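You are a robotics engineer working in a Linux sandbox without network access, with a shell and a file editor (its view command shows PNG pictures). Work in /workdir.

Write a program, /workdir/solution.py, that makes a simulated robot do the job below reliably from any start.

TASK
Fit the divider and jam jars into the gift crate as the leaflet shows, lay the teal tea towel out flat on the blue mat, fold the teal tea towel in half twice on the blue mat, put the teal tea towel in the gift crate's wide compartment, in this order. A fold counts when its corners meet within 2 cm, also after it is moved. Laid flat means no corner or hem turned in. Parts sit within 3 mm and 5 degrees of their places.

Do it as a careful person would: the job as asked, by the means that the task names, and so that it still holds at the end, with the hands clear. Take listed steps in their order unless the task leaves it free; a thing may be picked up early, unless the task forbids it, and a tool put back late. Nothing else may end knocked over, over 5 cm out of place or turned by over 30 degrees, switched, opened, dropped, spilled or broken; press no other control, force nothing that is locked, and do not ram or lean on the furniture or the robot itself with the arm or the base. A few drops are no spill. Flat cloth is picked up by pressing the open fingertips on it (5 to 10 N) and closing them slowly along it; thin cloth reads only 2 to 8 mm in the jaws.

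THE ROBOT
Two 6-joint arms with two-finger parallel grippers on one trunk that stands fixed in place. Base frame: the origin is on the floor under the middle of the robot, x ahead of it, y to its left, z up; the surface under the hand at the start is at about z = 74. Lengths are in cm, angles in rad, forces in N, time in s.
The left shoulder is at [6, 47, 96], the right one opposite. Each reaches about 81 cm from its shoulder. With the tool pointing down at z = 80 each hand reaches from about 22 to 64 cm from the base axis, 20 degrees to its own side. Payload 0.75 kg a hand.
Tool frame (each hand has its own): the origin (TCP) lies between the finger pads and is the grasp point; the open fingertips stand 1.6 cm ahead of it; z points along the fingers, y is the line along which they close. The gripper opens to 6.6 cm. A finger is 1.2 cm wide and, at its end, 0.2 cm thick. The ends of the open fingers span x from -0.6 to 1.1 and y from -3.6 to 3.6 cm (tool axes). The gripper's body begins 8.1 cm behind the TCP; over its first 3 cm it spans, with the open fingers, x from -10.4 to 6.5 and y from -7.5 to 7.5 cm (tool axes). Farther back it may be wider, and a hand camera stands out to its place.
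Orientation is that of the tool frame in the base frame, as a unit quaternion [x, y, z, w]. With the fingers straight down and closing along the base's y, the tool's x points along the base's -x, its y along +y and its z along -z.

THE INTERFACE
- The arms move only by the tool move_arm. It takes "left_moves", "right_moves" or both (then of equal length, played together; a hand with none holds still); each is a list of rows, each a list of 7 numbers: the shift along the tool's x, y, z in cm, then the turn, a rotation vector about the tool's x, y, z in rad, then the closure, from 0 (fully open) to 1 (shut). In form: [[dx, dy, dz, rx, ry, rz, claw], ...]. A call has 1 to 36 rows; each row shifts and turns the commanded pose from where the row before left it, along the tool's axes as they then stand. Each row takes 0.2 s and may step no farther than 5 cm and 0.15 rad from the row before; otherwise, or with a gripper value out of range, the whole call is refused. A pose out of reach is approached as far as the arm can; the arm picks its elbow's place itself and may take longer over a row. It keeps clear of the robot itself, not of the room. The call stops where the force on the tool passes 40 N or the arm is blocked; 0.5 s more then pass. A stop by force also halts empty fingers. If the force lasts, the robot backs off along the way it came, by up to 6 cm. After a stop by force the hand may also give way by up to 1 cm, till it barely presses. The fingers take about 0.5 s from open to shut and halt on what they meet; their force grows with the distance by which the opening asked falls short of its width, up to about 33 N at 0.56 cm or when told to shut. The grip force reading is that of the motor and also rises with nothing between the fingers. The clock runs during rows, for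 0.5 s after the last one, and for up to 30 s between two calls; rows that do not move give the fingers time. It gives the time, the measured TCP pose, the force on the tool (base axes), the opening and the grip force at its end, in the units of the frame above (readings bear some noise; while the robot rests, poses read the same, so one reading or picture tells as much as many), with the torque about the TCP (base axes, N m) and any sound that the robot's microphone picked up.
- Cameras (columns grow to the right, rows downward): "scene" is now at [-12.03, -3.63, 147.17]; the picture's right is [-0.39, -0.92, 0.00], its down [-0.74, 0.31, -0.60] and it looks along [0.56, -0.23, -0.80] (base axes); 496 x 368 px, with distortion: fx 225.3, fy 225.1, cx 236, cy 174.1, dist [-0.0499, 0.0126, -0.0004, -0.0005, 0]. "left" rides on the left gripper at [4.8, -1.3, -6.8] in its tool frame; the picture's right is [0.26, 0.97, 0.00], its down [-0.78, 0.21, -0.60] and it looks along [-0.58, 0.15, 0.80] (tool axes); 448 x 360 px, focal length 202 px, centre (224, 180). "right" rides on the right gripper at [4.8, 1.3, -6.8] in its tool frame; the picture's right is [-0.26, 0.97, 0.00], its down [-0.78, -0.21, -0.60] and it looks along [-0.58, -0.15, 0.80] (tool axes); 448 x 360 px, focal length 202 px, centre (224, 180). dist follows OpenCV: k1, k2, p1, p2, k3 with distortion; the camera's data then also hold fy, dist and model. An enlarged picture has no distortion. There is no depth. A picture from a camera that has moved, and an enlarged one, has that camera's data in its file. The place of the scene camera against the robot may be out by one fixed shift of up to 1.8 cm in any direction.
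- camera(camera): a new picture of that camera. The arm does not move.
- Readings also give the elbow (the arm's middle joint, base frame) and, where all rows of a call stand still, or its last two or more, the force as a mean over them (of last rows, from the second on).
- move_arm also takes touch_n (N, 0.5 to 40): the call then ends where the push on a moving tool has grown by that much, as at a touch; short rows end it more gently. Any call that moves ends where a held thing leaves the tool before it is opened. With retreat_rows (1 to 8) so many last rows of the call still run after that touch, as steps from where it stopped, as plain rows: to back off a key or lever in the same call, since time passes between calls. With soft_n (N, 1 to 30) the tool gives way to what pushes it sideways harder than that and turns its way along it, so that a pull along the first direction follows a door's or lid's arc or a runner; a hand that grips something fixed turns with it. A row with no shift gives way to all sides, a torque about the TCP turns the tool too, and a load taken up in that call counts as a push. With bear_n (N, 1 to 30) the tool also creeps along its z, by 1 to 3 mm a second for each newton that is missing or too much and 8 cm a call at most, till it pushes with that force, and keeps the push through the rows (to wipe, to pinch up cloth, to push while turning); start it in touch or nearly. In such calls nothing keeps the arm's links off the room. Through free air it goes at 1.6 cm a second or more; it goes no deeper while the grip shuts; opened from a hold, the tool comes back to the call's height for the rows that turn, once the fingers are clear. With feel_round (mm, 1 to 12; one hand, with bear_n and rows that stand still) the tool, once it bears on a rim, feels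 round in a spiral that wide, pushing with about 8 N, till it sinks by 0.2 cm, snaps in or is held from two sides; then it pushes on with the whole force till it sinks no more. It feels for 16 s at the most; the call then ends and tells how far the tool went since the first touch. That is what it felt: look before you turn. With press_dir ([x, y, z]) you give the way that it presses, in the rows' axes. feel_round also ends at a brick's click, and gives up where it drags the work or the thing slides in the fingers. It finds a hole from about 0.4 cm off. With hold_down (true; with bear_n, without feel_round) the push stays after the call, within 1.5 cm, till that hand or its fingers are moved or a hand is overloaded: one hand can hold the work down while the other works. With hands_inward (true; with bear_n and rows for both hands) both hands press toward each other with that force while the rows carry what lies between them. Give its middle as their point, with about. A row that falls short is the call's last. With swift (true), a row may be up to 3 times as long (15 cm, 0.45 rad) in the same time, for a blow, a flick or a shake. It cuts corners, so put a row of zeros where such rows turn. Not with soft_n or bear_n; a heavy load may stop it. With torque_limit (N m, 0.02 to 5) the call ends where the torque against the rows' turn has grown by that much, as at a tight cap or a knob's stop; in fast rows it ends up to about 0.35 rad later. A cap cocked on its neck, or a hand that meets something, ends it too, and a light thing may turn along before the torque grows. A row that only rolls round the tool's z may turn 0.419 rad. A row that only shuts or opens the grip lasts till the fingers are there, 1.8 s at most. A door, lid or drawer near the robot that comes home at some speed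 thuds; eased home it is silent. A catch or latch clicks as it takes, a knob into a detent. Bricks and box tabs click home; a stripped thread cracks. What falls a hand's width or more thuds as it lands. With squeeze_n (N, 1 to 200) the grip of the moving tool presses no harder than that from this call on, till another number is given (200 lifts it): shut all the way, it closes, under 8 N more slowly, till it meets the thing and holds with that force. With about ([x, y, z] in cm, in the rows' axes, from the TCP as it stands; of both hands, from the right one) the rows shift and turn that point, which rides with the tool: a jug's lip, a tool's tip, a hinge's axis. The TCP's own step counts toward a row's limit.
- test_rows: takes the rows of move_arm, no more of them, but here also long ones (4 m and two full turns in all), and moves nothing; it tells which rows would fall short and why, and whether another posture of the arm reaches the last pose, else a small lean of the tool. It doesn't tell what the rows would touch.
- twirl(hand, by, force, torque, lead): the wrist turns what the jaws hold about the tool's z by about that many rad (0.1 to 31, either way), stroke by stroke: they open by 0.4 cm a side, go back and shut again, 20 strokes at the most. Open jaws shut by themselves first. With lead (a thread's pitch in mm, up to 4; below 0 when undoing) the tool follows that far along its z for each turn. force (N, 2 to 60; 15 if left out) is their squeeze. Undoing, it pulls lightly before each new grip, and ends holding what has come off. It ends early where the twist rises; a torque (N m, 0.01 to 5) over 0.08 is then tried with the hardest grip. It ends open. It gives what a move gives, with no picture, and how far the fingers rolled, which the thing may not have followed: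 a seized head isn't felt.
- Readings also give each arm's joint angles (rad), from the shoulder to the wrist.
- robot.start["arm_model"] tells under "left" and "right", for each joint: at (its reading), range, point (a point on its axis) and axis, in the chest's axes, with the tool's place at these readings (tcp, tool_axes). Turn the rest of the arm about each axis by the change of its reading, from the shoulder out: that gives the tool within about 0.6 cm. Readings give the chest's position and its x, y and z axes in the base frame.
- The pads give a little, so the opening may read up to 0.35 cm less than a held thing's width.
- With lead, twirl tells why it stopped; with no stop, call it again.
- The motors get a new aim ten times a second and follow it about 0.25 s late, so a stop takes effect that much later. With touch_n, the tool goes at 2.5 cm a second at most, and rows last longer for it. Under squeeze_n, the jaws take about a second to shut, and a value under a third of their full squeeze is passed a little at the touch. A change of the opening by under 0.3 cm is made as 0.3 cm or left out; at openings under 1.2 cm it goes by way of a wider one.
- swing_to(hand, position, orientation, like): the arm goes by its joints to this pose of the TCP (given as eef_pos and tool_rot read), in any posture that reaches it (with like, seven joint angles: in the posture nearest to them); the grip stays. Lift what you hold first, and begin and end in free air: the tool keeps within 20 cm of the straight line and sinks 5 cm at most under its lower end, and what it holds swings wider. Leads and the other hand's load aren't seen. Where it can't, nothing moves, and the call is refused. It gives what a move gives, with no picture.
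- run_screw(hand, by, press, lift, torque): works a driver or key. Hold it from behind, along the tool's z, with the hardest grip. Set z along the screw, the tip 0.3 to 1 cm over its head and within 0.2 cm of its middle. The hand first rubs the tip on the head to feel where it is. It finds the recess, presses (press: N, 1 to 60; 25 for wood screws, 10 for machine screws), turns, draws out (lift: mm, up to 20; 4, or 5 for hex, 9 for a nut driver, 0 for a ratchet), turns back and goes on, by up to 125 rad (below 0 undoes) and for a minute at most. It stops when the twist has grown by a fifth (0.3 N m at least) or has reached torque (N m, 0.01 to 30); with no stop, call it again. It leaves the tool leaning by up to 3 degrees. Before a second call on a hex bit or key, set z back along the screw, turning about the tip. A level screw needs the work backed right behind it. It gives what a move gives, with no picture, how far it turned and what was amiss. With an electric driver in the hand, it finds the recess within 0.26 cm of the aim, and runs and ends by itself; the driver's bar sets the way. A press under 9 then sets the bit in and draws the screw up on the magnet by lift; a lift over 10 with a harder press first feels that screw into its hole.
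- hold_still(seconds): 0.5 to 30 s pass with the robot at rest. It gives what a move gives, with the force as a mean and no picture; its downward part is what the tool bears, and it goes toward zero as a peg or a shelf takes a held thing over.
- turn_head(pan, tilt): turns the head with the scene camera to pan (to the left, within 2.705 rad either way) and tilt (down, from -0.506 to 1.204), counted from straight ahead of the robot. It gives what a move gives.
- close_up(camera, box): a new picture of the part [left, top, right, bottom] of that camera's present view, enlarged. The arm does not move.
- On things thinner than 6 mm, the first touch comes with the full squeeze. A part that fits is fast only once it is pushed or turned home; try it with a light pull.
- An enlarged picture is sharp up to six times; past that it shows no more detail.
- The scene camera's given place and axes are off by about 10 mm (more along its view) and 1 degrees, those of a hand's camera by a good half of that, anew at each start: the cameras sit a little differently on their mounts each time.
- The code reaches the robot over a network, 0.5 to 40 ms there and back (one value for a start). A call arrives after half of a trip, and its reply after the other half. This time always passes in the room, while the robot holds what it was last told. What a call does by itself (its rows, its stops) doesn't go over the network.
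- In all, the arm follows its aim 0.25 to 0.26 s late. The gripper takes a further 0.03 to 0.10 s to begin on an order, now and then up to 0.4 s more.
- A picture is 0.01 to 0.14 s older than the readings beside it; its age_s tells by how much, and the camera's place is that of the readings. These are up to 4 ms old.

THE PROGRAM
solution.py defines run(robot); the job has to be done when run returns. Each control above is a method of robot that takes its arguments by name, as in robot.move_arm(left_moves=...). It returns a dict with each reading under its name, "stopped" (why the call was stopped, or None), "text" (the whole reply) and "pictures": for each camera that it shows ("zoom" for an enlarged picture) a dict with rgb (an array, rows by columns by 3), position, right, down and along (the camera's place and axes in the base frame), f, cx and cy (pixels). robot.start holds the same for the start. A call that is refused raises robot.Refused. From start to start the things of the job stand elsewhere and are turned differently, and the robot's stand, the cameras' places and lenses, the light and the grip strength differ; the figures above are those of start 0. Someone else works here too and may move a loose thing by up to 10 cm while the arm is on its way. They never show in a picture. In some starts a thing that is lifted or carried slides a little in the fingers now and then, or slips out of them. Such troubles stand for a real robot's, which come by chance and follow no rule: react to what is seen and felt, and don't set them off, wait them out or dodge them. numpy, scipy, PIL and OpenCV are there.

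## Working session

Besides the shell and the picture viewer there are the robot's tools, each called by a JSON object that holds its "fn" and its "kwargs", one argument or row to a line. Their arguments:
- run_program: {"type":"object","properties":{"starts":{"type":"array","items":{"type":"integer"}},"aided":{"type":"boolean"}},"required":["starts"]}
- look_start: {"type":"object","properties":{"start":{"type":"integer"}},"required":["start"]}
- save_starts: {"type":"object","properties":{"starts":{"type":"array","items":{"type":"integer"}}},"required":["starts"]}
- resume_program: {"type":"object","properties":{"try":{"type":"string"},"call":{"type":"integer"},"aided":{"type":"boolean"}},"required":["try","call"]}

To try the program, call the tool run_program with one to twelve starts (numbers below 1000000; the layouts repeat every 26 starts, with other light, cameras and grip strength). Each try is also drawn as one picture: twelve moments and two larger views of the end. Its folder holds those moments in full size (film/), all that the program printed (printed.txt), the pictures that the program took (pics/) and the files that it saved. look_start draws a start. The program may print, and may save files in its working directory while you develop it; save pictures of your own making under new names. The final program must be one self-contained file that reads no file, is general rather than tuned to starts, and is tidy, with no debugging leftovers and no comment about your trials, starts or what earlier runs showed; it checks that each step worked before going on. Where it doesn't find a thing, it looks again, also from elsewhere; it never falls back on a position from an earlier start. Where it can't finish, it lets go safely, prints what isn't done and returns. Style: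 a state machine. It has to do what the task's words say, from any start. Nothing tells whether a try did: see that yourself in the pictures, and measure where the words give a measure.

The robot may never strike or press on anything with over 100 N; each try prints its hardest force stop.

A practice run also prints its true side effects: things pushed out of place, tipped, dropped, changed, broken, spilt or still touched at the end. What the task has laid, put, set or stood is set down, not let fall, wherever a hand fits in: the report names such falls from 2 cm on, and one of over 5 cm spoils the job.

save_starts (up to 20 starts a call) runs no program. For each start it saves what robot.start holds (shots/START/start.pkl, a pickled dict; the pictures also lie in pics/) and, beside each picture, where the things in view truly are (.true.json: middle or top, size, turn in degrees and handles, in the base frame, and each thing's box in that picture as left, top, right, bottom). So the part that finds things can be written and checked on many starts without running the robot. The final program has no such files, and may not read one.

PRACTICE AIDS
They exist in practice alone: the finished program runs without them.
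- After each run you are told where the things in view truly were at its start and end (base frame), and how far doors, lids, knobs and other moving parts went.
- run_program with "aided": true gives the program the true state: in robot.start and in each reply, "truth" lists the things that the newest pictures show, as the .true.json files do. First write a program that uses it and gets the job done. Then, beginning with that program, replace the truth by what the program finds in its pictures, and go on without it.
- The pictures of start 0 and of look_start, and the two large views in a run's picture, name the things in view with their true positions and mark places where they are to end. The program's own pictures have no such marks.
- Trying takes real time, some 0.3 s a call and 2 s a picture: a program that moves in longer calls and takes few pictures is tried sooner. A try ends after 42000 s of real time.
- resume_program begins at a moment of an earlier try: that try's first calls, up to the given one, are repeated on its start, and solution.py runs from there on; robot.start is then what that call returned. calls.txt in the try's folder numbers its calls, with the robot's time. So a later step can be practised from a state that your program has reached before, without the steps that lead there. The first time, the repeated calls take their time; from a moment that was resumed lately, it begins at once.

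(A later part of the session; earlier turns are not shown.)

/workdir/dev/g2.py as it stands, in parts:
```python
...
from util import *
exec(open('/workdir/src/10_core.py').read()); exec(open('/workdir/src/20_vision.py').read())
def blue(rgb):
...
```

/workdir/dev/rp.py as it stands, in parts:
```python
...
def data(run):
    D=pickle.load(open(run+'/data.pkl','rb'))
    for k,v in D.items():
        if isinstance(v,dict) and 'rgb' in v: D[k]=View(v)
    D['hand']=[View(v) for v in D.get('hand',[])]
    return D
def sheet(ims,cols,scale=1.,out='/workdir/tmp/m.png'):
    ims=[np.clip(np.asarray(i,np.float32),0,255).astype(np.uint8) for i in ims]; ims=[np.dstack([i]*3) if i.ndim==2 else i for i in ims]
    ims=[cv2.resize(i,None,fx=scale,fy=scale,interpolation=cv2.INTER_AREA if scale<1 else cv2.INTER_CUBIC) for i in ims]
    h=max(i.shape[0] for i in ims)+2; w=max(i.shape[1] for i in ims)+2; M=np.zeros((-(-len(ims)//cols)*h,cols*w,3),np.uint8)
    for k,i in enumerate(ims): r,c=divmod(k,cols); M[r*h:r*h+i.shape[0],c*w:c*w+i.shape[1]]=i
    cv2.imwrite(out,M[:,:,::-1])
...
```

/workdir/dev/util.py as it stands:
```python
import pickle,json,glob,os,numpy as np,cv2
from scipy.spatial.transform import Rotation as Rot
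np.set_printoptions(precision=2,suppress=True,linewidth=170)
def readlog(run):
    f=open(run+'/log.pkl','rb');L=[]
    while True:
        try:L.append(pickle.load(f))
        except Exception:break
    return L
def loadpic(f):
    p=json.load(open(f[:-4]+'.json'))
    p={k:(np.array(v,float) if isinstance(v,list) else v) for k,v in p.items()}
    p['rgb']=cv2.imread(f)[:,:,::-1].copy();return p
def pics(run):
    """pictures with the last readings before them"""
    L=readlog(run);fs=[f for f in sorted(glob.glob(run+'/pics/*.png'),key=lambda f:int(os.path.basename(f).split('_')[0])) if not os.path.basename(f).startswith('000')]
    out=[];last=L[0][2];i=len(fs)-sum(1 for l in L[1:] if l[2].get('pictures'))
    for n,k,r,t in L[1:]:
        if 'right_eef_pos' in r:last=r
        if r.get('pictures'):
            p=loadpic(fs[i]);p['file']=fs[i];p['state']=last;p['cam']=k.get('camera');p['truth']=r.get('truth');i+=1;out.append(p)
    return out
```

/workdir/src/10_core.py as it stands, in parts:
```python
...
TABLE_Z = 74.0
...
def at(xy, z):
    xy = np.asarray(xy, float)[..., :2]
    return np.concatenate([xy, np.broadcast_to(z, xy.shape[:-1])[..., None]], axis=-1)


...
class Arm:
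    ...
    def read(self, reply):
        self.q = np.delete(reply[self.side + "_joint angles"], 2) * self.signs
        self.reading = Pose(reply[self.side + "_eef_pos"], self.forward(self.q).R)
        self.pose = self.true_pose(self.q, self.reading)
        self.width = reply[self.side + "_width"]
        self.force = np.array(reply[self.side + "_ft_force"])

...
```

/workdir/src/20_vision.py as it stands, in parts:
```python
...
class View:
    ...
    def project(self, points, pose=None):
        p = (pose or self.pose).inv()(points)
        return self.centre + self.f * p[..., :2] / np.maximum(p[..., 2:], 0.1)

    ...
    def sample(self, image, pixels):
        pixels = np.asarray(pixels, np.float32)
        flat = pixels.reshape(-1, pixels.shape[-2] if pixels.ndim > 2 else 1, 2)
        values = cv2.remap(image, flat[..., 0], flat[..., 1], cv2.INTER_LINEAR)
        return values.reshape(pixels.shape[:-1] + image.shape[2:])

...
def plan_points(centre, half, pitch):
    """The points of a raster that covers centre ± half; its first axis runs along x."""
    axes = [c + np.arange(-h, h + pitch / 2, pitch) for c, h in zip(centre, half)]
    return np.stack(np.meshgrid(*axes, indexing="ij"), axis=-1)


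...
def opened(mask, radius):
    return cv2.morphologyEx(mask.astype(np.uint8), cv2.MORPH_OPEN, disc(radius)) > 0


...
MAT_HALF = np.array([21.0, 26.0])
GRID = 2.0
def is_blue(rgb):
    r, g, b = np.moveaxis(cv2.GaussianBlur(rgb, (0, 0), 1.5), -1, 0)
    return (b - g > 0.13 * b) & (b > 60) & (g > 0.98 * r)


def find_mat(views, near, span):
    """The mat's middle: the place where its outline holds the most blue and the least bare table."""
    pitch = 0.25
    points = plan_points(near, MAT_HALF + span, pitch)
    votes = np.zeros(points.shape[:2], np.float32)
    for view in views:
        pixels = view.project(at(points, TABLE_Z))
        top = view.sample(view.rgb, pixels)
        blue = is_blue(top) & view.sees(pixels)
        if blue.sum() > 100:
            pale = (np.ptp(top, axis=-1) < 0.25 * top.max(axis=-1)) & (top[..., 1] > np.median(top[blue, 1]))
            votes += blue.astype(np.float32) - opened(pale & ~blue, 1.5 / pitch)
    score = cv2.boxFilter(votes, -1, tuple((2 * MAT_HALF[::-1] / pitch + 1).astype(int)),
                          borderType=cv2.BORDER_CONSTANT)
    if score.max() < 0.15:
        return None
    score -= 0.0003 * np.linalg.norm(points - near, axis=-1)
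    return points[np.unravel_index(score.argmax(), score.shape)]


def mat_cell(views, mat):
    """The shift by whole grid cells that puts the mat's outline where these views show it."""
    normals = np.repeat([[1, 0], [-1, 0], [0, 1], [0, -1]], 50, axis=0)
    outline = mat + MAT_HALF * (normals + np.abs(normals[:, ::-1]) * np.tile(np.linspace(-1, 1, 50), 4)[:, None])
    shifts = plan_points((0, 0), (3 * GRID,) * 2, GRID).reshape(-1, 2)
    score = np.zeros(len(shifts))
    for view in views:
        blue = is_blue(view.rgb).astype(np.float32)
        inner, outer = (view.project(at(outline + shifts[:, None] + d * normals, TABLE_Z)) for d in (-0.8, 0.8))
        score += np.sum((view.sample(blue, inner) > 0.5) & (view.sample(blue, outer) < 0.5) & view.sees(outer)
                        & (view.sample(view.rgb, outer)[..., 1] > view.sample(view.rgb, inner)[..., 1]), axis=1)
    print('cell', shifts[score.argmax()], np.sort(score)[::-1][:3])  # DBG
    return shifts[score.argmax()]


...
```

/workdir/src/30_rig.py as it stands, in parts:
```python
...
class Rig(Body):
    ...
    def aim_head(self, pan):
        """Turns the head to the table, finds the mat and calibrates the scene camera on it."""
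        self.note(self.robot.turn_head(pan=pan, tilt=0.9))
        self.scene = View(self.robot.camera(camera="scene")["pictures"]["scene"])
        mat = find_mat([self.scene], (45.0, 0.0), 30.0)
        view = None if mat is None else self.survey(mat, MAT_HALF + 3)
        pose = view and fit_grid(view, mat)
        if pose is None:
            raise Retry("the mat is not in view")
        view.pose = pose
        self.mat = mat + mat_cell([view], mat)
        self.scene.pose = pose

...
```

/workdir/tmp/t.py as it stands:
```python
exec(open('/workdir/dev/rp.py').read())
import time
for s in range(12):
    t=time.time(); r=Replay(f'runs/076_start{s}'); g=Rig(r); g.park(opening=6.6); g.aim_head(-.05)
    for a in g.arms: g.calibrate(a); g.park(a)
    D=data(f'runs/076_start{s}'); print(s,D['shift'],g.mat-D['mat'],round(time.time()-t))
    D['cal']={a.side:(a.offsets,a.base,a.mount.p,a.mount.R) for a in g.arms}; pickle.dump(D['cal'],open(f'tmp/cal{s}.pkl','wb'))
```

View /workdir/tmp/m.png

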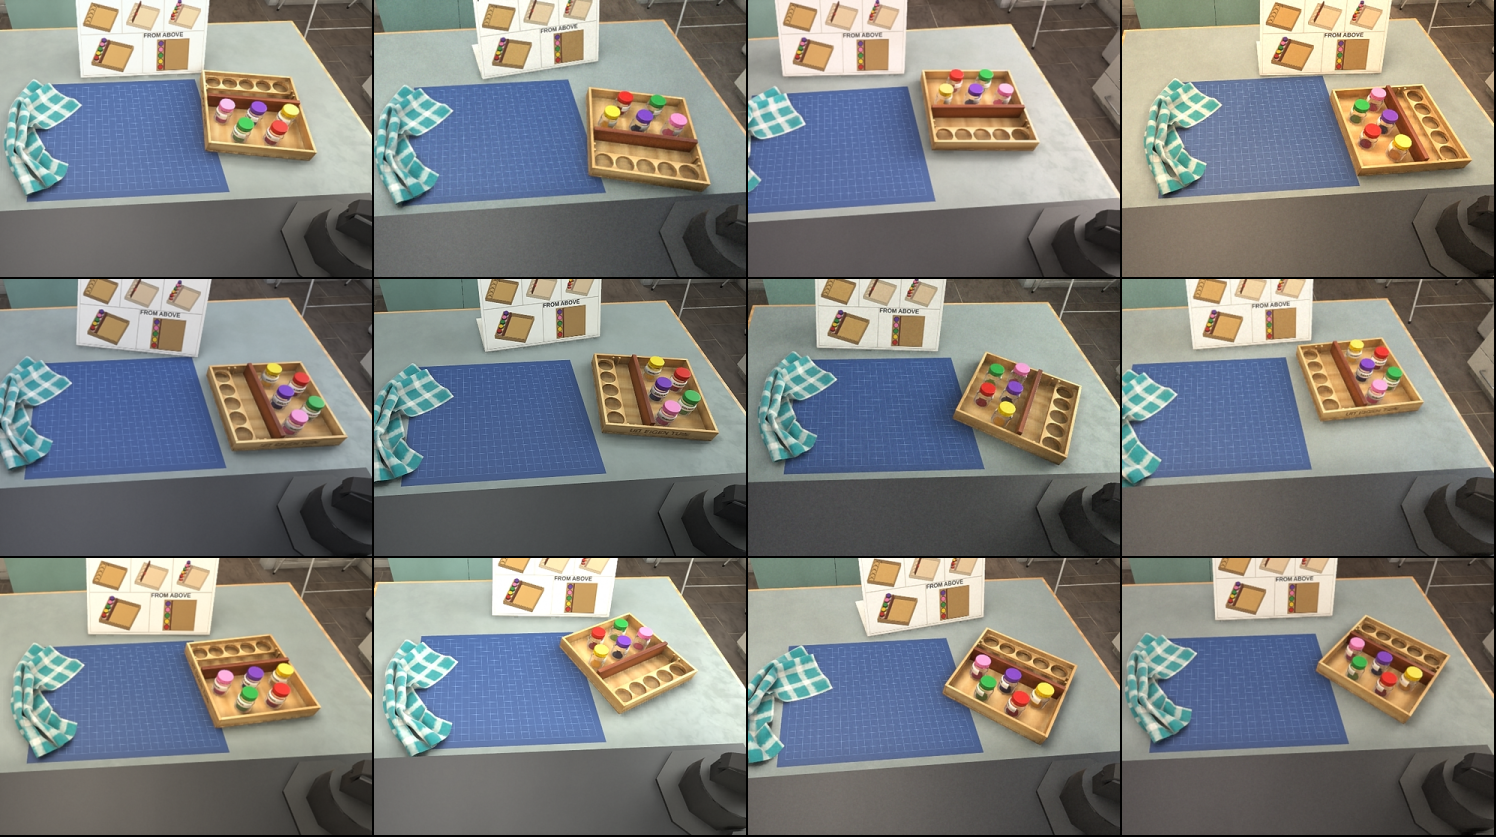

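```bash
cd /workdir && python3 - <<'EOF'
s=open('src/20_vision.py').read()
a=s.index("        blue = is_blue(view.rgb).astype(np.float32)\n"); b=s.index("    print('cell'")
s=s[:a]+'''        blue, pale = (mask.astype(np.float32) for mask in (is_blue(view.rgb), is_pale(view.rgb)))
        inner, outer = (view.project(at(outline + shifts[:, None] + d * normals, TABLE_Z)) for d in (-0.8, 0.8))
        score += np.sum(view.sample(blue, inner) * view.sample(pale, outer) - view.sample(blue, outer), axis=1)
'''+s[b:]
s=s.replace('''def find_mat(views, near, span):''','''def is_pale(rgb):
    return (np.ptp(rgb, axis=-1) < 0.25 * rgb.max(axis=-1)) & (rgb[..., 1] > 90)


def find_mat(view):''')
a=s.index("    pitch = 0.25\n    points = plan_points(near"); b=s.index("def mat_cell")
s=s[:a]+'''    pitch = 0.5
    points = plan_points((45.0, 0.0), MAT_HALF + 25, pitch)
    top = view.sample(view.rgb, view.project(at(points, TABLE_Z)))
    blue = is_blue(top)
    votes = blue.astype(np.float32) - opened(is_pale(top) & ~blue, 1.5 / pitch)
    score = cv2.boxFilter(votes, -1, tuple((2 * MAT_HALF[::-1] / pitch + 1).astype(int)),
                          borderType=cv2.BORDER_CONSTANT)
    return points[np.unravel_index(score.argmax(), score.shape)] if score.max() > 0.15 else None


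'''+s[b:]
s=s.replace("(3 * GRID,) * 2","(4 * GRID,) * 2")
open('src/20_vision.py','w').write(s)
s=open('src/30_rig.py').read()
s=s.replace("find_mat([self.scene], (45.0, 0.0), 30.0)","find_mat(self.scene)")
open('src/30_rig.py','w').write(s)
EOF
python3 tmp/t.py | sed 's/cal \(left\|right\) 8 [0-9.]* \[[^]]*\]/\1/' | paste - - - - - - | cut -c1-250
```

```text
cell [0. 0.] [113.55  92.24  85.05]	cell [0. 0.] [374.99 300.4  293.46]	left [ 0.55 -0.48 -0.03]	cell [-2.  0.] [353.3  314.45 277.49]	right [ 0.92 -0.48 -0.05]	0 [0.5  0.75] [ 0.   -1.25] 4
cell [ 2. -2.] [126.03  89.51  82.66]	cell [0. 2.] [448.03 298.05 285.76]	left [ 0.63 -1.59 -0.05]	cell [0. 2.] [414.02 311.18 269.37]	right [-0.25 -1.64 -0.04]	1 [-0.5   0.25] [ 0.5  -1.75] 4
cell [-2.  2.] [141.42  85.02  68.9 ]	cell [ 2. -2.] [440.46 290.36 257.8 ]	left [-0.94  1.47 -0.02]	cell [2. 0.] [443.44 288.45 238.11]	right [-1.5   1.47 -0.06]	2 [-1.75  1.5 ] [0.25 0.  ] 4
cell [4. 4.] [89.   79.22 76.66]	cell [0. 2.] [354.15 280.75 280.31]	left [ 1.29 -0.83 -0.03]	cell [0. 0.] [332.41 284.39 283.33]	right [ 0.58 -1.3   0.04]	3 [ 1.25 -1.25] [-0.25  0.25] 4
cell [0. 0.] [155.79  80.35  73.96]	cell [-2.  2.] [476.77 350.38 282.02]	left [0.22 1.05 0.04]	cell [-2.  0.] [458.41 274.03 253.36]	right [ 0.89  1.27 -0.36]	4 [1.   1.25] [ 0.   -0.25] 5
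cell [ 2. -2.] [155.22  82.55  72.64]	cell [ 0. -2.] [518.19 280.45 276.76]	left [-1.13  1.4   0.01]	cell [0. 0.] [479.09 286.97 264.92]	right [-0.31  0.62 -0.02]	5 [-1.    0.75] [0.   0.25] 4
cell [0. 0.] [131.59  85.82  76.43]	cell [-2.  0.] [409.33 260.82 253.56]	left [ 1.83 -0.92  0.  ]	cell [-2.  2.] [413.03 270.33 261.02]	right [ 1.33 -0.98 -0.1 ]	6 [ 1.25 -1.25] [-0.25  0.25] 4
cell [2. 0.] [138.34  84.6   80.85]	cell [-2. -2.] [493.93 286.85 276.12]	left [1.26 0.52 0.07]	cell [ 0. -2.] [406.6  297.72 292.11]	right [ 0.34  1.27 -0.06]	7 [1.   0.75] [0.   0.25] 4
cell [-2.  4.] [98.63 87.06 87.04]	cell [0. 0.] [330.74 299.68 295.86]	left [-0.43 -0.06 -0.04]	cell [0. 0.] [331.29 320.72 315.94]	right [-0.81 -0.6   0.06]	8 [-0.75  0.75] [ 0.25 -0.75] 4
cell [ 2. -2.] [115.7   88.17  77.38]	cell [-2.  0.] [382.5  276.9  264.33]	left [3.05 0.21 0.01]	cell [-2.  0.] [355.15 271.15 255.32]	right [ 2.37 -0.05 -0.01]	9 [ 2.5  -0.25] [0.   0.25] 4
cell [-2. -2.] [143.27  71.75  68.27]	cell [0. 0.] [453.21 284.26 282.8 ]	left [-0.64  0.89 -0.01]	cell [0. 0.] [436.89 271.58 262.27]	right [-0.67  0.36 -0.03]	10 [-1.    0.25] [0.   0.25] 4
cell [0. 0.] [134.97  93.44  82.79]	cell [-2. -2.] [470.31 299.88 286.58]	left [2.39 1.29 0.03]	cell [-2.  0.] [430.44 314.56 269.29]	right [2.61 0.64 0.03]	11 [2.25 0.75] [-0.25  0.25] 4
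```

```bash
cd /workdir && cat > tmp/t2.py <<'EOF'
exec(open('/workdir/dev/rp.py').read())
ims=[]
for s in (0,3,6,9):
    D=data(f'runs/076_start{s}'); ims+=[D['crate'].rgb,D['hand'][0].rgb,D['hand'][1].rgb]
sheet(ims,3,.95)
EOF
python3 tmp/t2.py
```

```text
(no output)
```

View /workdir/tmp/m.png

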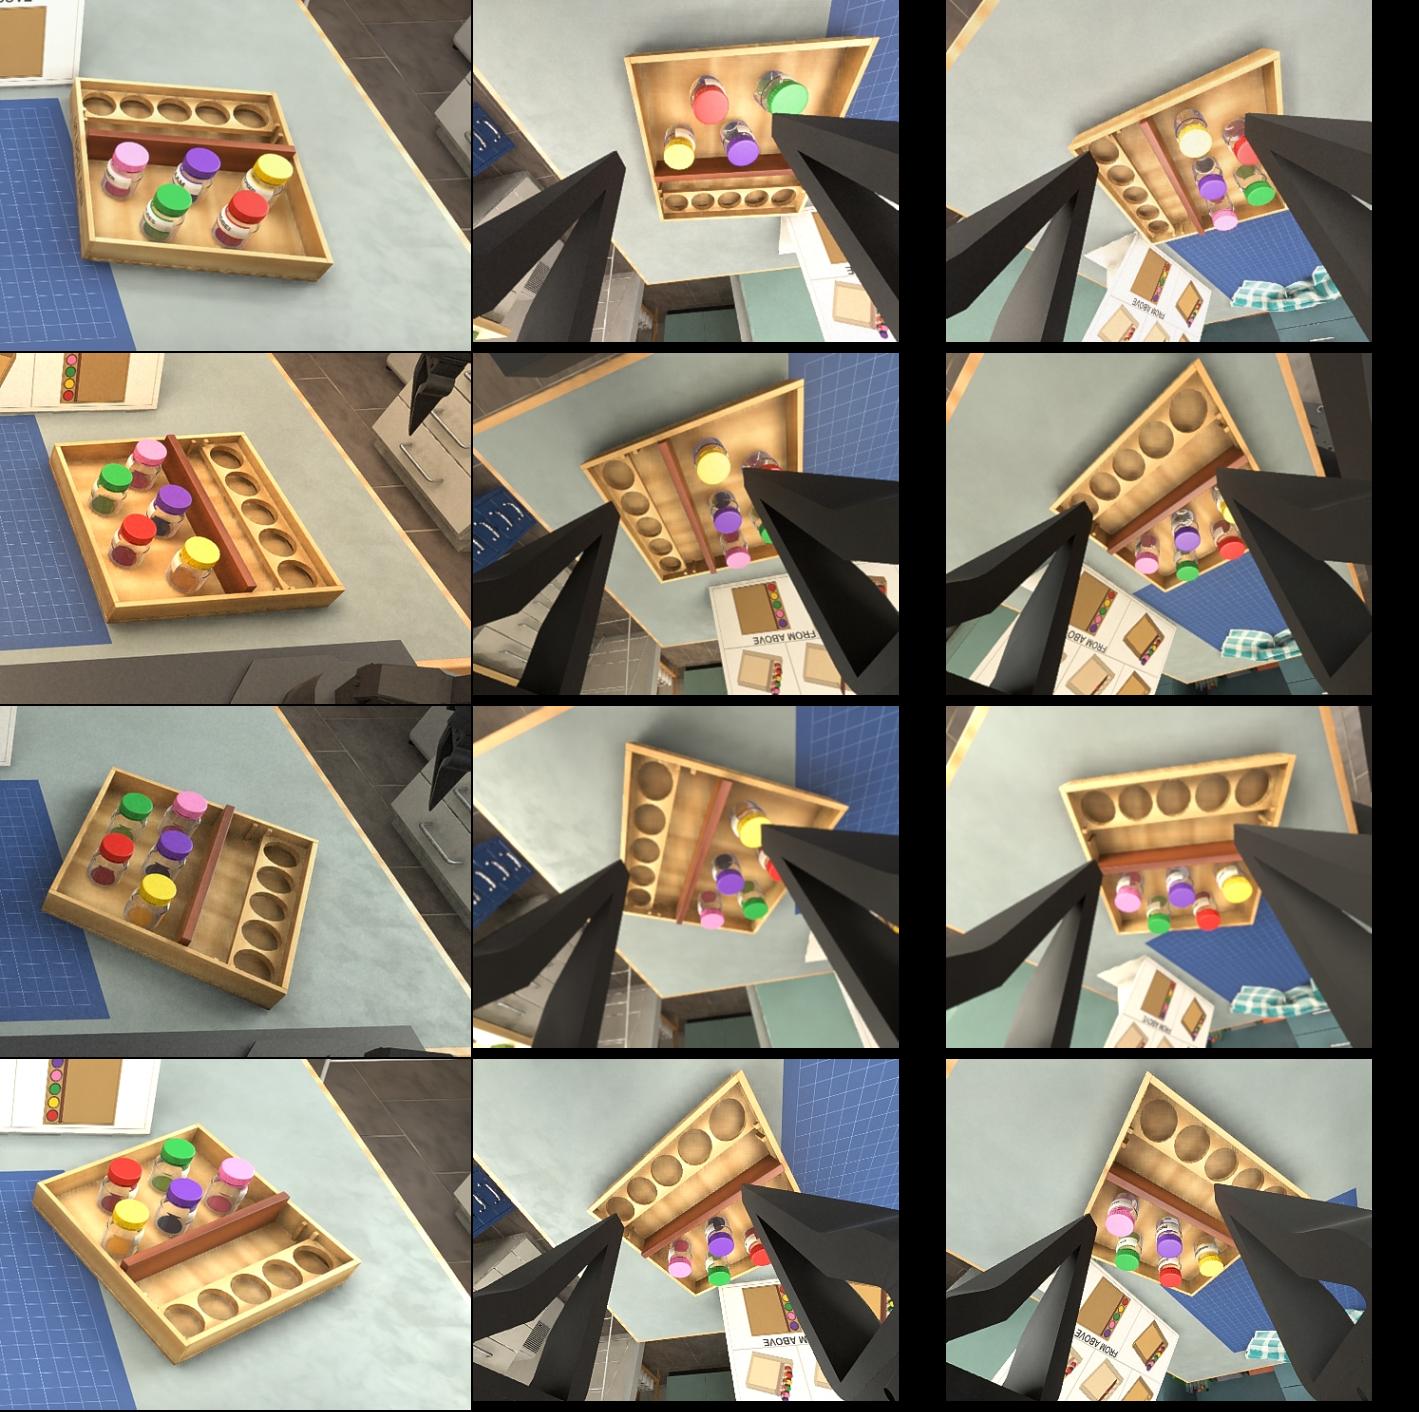

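```bash
cd /workdir; ls . src dev tmp | head -150; cat src/10_core.py
```

```text
.:
dev
pics
runs
shots
solution.py
src
start0
tmp

dev:
ba1.py
ba2.py
cl.py
cl_old.py
cl_old2.py
e1.py
e10.py
e11.py
e12.py
e13.py
e14.py
e15.py
e16.py
e17.py
e18.py
e19.py
e2.py
e20.py
e21.py
e22.py
e23.py
e24.py
e25.py
e26.py
e27.py
e28.py
e29.py
e3.py
e30.py
e31.py
e32.py
e33.py
e34.py
e35.py
e36.py
e37.py
e38.py
e39.py
e4.py
e40.py
e41.py
e42.py
e43.py
e44.py
e5.py
e6.py
e7.py
e8.py
e9.py
exlib.py
fr.py
g1.py
g2.py
g3.py
kin0.py
last.sh
lay.py
logwrap.py
m.py
m2.py
mk.sh
rib.py
rp.py
showlog.py
util.py

src:
10_core.py
20_vision.py
30_rig.py

tmp:
a.png
ba.pkl
cal.pkl
cal0.pkl
cal1.pkl
cal10.pkl
cal11.pkl
cal2.pkl
cal3.pkl
cal4.pkl
cal5.pkl
cal6.pkl
cal7.pkl
cal8.pkl
cal9.pkl
k.py
m.png
mont.py
sheet.py
sheet0.png
sheet1.png
sheet2.png
t.py
t2.py
variant
import re

import cv2
import numpy as np
from scipy import ndimage
from scipy.optimize import least_squares
from scipy.spatial.transform import Rotation

TABLE_Z = 74.0
UP = np.array([0.0, 0.0, 1.0])


class Retry(Exception):
    """A step did not work; the state machine decides what to try next."""


# ---------------------------------------------------------------- geometry

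def unit(v):
    v = np.asarray(v, float)
    return v / (np.linalg.norm(v, axis=-1, keepdims=True) + 1e-12)


def dist(a, b):
    return float(np.linalg.norm(np.subtract(a, b)))


def wrap(angle):
    return (angle + np.pi) % (2 * np.pi) - np.pi


def heading(v):
    return float(np.arctan2(v[1], v[0]))


def along(angle):
    return np.array([np.cos(angle), np.sin(angle)])


def across(v):
    return np.array([-v[1], v[0]])


def at(xy, z):
    xy = np.asarray(xy, float)[..., :2]
    return np.concatenate([xy, np.broadcast_to(z, xy.shape[:-1])[..., None]], axis=-1)


def turn(rotvec):
    return Rotation.from_rotvec(rotvec).as_matrix()


def rotvec_of(matrix):
    return Rotation.from_matrix(matrix).as_rotvec()


def rot_y(angle):
    c, s = np.cos(angle), np.sin(angle)
    return np.array([[c, 0, s], [0, 1, 0], [-s, 0, c]])


def rot_z(angle):
    c, s = np.cos(angle), np.sin(angle)
    return np.array([[c, -s, 0], [s, c, 0], [0, 0, 1]])


def pointing_down(yaw, lean=(0.0, 0.0)):
    """Tool axes with the hand camera facing `yaw`; the fingertips lean toward the vector `lean` by its length."""
    return turn([lean[1], -lean[0], 0.0]) @ rot_z(yaw) @ np.diag([-1.0, 1.0, -1.0])


class Pose:
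    """A rigid frame: origin p and axes R (columns)."""

    def __init__(self, p=(0.0, 0.0, 0.0), R=np.eye(3)):
        self.p, self.R = np.array(p, float), np.array(R, float)

    def __matmul__(self, other):
        return Pose(self.p + self.R @ other.p, self.R @ other.R)

    def __call__(self, points):
        return np.asarray(points, float) @ self.R.T + self.p

    def inv(self):
        return Pose(-self.R.T @ self.p, self.R.T)

    def shifted(self, by):
        return Pose(self.p + by, self.R)

    def nudged(self, x):
        """This frame turned by x[:3] and shifted by x[3:], both in its own axes."""
        return self @ Pose(x[3:], turn(x[:3]))

    def offset_from(self, other):
        d = other.inv() @ self
        return np.r_[rotvec_of(d.R), d.p]

    @property
    def yaw(self):
        return heading(self.R[:, 0])


# ---------------------------------------------------------------- arms

UPPER_ARM = np.array([5.955, 0.0, 30.0])
FOREARM, HAND_LENGTH = 30.0, 19.97
FINGERTIP = 1.5
FULL_OPENING = 6.6
JOINT_LOW = np.array([-2.9, -1.7, 0.50, -2.0, 0.15, -3.0])
JOINT_HIGH = np.array([2.9, 1.18, 3.0, 2.0, 2.14, 3.0])
JOINT_FRICTION = np.array([0.0025, 0.014, 0.0065, 0.0025, 0.0035, 0.0035])
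JOINT_SAG = np.array([0.0, -0.020, -0.005, 0.0, 0.0, 0.0])
MAX_LEAN = 0.7
MAX_ROWS = 36


class Arm:
    """Kinematics and state of one arm. Its joints trail the command by their friction, which `rows` leads."""

    def __init__(self, side, start):
        self.side = side
        model = start["arm_model"][side]
        self.shoulder = np.add(start["chest position"], model["point"][1])
        mirror = np.sign(model["axis"][0][2])
        self.signs = np.array([mirror, 1, 1, mirror, 1, mirror])
        self.claw = 0.0
        self.offsets, self.base, self.mount = np.zeros(6), np.zeros(3), None
        self.read(start)
        self.goal = self.command = self.reading
        self.lead, self.bias = np.zeros(6), np.zeros(6)

    def forward(self, q):
        upper = rot_z(q[0]) @ rot_y(q[1])
        fore = upper @ rot_y(q[2])
        R = fore @ rot_z(q[3]) @ rot_y(q[4]) @ rot_z(q[5])
        return Pose(self.shoulder + self.base + upper @ UPPER_ARM + FOREARM * fore[:, 2] + HAND_LENGTH * R[:, 2], R)

    def inverse(self, pose):
        w = pose.p - HAND_LENGTH * pose.R[:, 2] - self.shoulder - self.base
        upper, crank = np.linalg.norm(UPPER_ARM), np.arctan2(UPPER_ARM[0], UPPER_ARM[2])
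        bend = np.arccos(np.clip((w @ w - upper ** 2 - FOREARM ** 2) / (2 * upper * FOREARM), -1, 1))
        lift = np.arctan2(np.hypot(w[0], w[1]), w[2]) - np.arctan2(FOREARM * np.sin(bend),
                                                                   upper + FOREARM * np.cos(bend))
        q = [heading(w), lift - crank, bend + crank]
        m = (rot_z(q[0]) @ rot_y(q[1] + q[2])).T @ pose.R
        return np.array(q + [np.arctan2(m[1, 2], m[0, 2]), np.arccos(np.clip(m[2, 2], -1, 1)),
                             np.arctan2(m[2, 1], -m[2, 0])])

    def margin(self, pose):
        """How far (rad) the nearest joint stays from its end at this pose; below zero it is out of reach."""
        q = self.inverse(pose) - self.offsets
        return float(np.minimum(q - JOINT_LOW, JOINT_HIGH - q).min())

    def true_pose(self, q, reading):
        """Where the tool is at these motor readings, once the joints' offsets are allowed for."""
        return self.forward(q + self.offsets).shifted(reading.p - self.forward(q).p + self.base)

    def read(self, reply):
        self.q = np.delete(reply[self.side + "_joint angles"], 2) * self.signs
        self.reading = Pose(reply[self.side + "_eef_pos"], self.forward(self.q).R)
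        self.pose = self.true_pose(self.q, self.reading)
        self.width = reply[self.side + "_width"]
        self.force = np.array(reply[self.side + "_ft_force"])

    @property
    def tip(self):
        return self.pose([0.0, 0.0, FINGERTIP])

    @property
    def yaw(self):
        return heading(-self.pose.R[:, 0])

    def reach(self, tip, yaw, lean=(0.0, 0.0), level=False):
        """The pose with the fingertips at `tip`, leaning outward as far as the reach needs (None if it is too far).

        With `level` it leans only about the closing line, so that both fingertips stay at one height."""
        way = unit(np.subtract(tip, self.shoulder)[:2])
        if level:
            way = along(yaw) * np.sign(along(yaw) @ way)
        for more in np.arange(0.0, MAX_LEAN, 0.02):
            R = pointing_down(yaw, more * way + lean)
            pose = Pose(tip - FINGERTIP * R[:, 2], R)
            if self.margin(pose) > 0.03 and self.inverse(pose)[2] > np.interp(more, [0, 0.35, 0.6], [1.1, 1.0, 0.6]):
                return pose
        return None

    def learn_bias(self):
        """After a move through free air: what the tool missed its goal by is added to later commands."""
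        self.bias += np.r_[rotvec_of(self.goal.R @ self.pose.R.T), self.goal.p - self.pose.p]

    def line(self, a, b, count):
        """Poses on the straight line from a to b, turning the way the joints would."""
        qa, qb = self.inverse(a), self.inverse(b)
        return [Pose(a.p + t * (b.p - a.p), self.forward(qa + t * (qb - qa)).R)
                for t in np.arange(1, count + 1) / count]

    def steps(self, a, b, step):
        spin = np.abs(self.inverse(b) - self.inverse(a))
        angle = max(np.linalg.norm(rotvec_of(a.R.T @ b.R)), spin[5] - spin[0])
        return max(1, int(np.ceil(max(dist(a.p, b.p) / step, angle / min(0.11, 0.06 * step)))))

    def commands(self, poses):
        """The commands under which the tool passes through these poses."""
        commands, q = [], self.inverse(self.pose)
        for self.goal in poses:
            need = self.inverse(self.goal) - q
            self.lead = np.where(np.abs(need) > 0.0007, np.sign(need) * JOINT_FRICTION, self.lead)
            q = q + need
            there = self.forward(q - self.offsets + self.lead + JOINT_SAG)
            commands.append(Pose(there.p - self.base + self.bias[3:], turn(self.bias[:3]) @ there.R))
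        return commands

    def rows(self, commands, claws):
        """Gives (row, command after it) for each row that it takes to pass through these commands."""
        rows, here = [], self.command
        for there, claw in zip(commands, claws):
            x = there.offset_from(here)
            parts = int(max(np.linalg.norm(x[:3]) / 0.149, np.linalg.norm(x[3:]) / 4.95)) + 1
            for k in range(parts):
                row = [*turn(-x[:3] * k / parts) @ x[3:] / parts, *x[:3] / parts, claw]
                rows.append(([float(v) for v in row], here.nudged(x * (k + 1) / parts)))
            here = there
        return rows


def claw_for(opening):
    return float(np.clip(1 - opening / FULL_OPENING, 0, 1))


class Body:
    """The robot's two arms and head."""

    def __init__(self, robot):
        self.robot = robot
        self.left, self.right = Arm("left", robot.start), Arm("right", robot.start)
        self.arms = (self.left, self.right)
        self.reply = robot.start

    def note(self, reply):
        self.reply = reply
        for arm in self.arms:
            arm.read(reply)
        return reply

    def send(self, rows, **options):
        """Plays {arm: rows}, going on where only a slip of the held thing ends a call; gives any other stop."""
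        count = max(len(r) for r in rows.values())
        rows = {arm: r + [([0.0] * 6 + r[-1][0][6:], r[-1][1])] * (count - len(r)) for arm, r in rows.items()}
        done = 0
        while done < count:
            part = {arm: r[done:done + MAX_ROWS] for arm, r in rows.items()}
            stopped = self.note(self.robot.move_arm(**{arm.side + "_moves": [row for row, _ in r]
                                                       for arm, r in part.items()}, **options))["stopped"]
            row = re.search(r"row (\d+)", stopped or "")
            played = int(row.group(1)) if row else min(MAX_ROWS, count - done)
            for arm, r in part.items():
                before = r[played - 2][1] if played > 1 else arm.command
                arm.claw, arm.command = r[played - 1][0][6], r[played - 1][1]
                if stopped:
                    way = unit(arm.command.p - before.p)
                    arm.command = arm.command.shifted(way * (way @ (arm.reading.p - arm.command.p)))
            if stopped and "left the tool" not in stopped:
                return stopped
            done += played
        return None

    def move(self, routes, step=3.5, opening=None, free=True, **options):
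        """Takes each arm of {arm: [poses]} through its poses on straight lines, all in step."""
        paths = {arm: [] for arm in routes}
        last = {arm: arm.pose for arm in routes}
        for goals in zip(*routes.values()):
            count = max(arm.steps(last[arm], goal, step) for arm, goal in zip(routes, goals))
            for arm, goal in zip(routes, goals):
                paths[arm] += arm.line(last[arm], goal, count)
                last[arm] = goal
        stopped = self.send({arm: arm.rows(arm.commands(path),
                                           [arm.claw if opening is None else claw_for(opening)] * len(path))
                             for arm, path in paths.items()}, **options)
        if free and not stopped:
            for arm in routes:
                arm.learn_bias()
        return stopped

    def go(self, arm, *poses, **options):
        return self.move({arm: poses}, **options)

    def grip(self, arms, opening, count=1, wait=0, **options):
        """Brings the fingers to this opening over `count` rows."""
        claws = {arm: [*np.linspace(arm.claw, claw_for(opening), count + 1)[1:], *[claw_for(opening)] * wait]
                 for arm in arms}
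        return self.send({arm: arm.rows([arm.command] * len(c), c) for arm, c in claws.items()}, **options)

    def press(self, arm, force, shifts, openings):
        """Bears down with this force while the tool passes through the shifts and the fingers through the openings."""
        start = arm.command
        rows = arm.rows([start.shifted(shift) for shift in shifts], [claw_for(w) for w in openings])
        return self.send({arm: rows}, bear_n=force, press_dir=(start.R.T @ -UP).tolist())

    def jump(self, arm, goal):
        """Commands a nearby pose outright, so that the command is known again after a press or a stop."""
        arm.bias = np.zeros(6)
        arm.command = arm.commands([goal])[0]
        self.note(self.robot.swing_to(hand=arm.side, position=arm.command.p.tolist(),
                                      orientation=Rotation.from_matrix(arm.command.R).as_quat().tolist()))
        arm.learn_bias()
```

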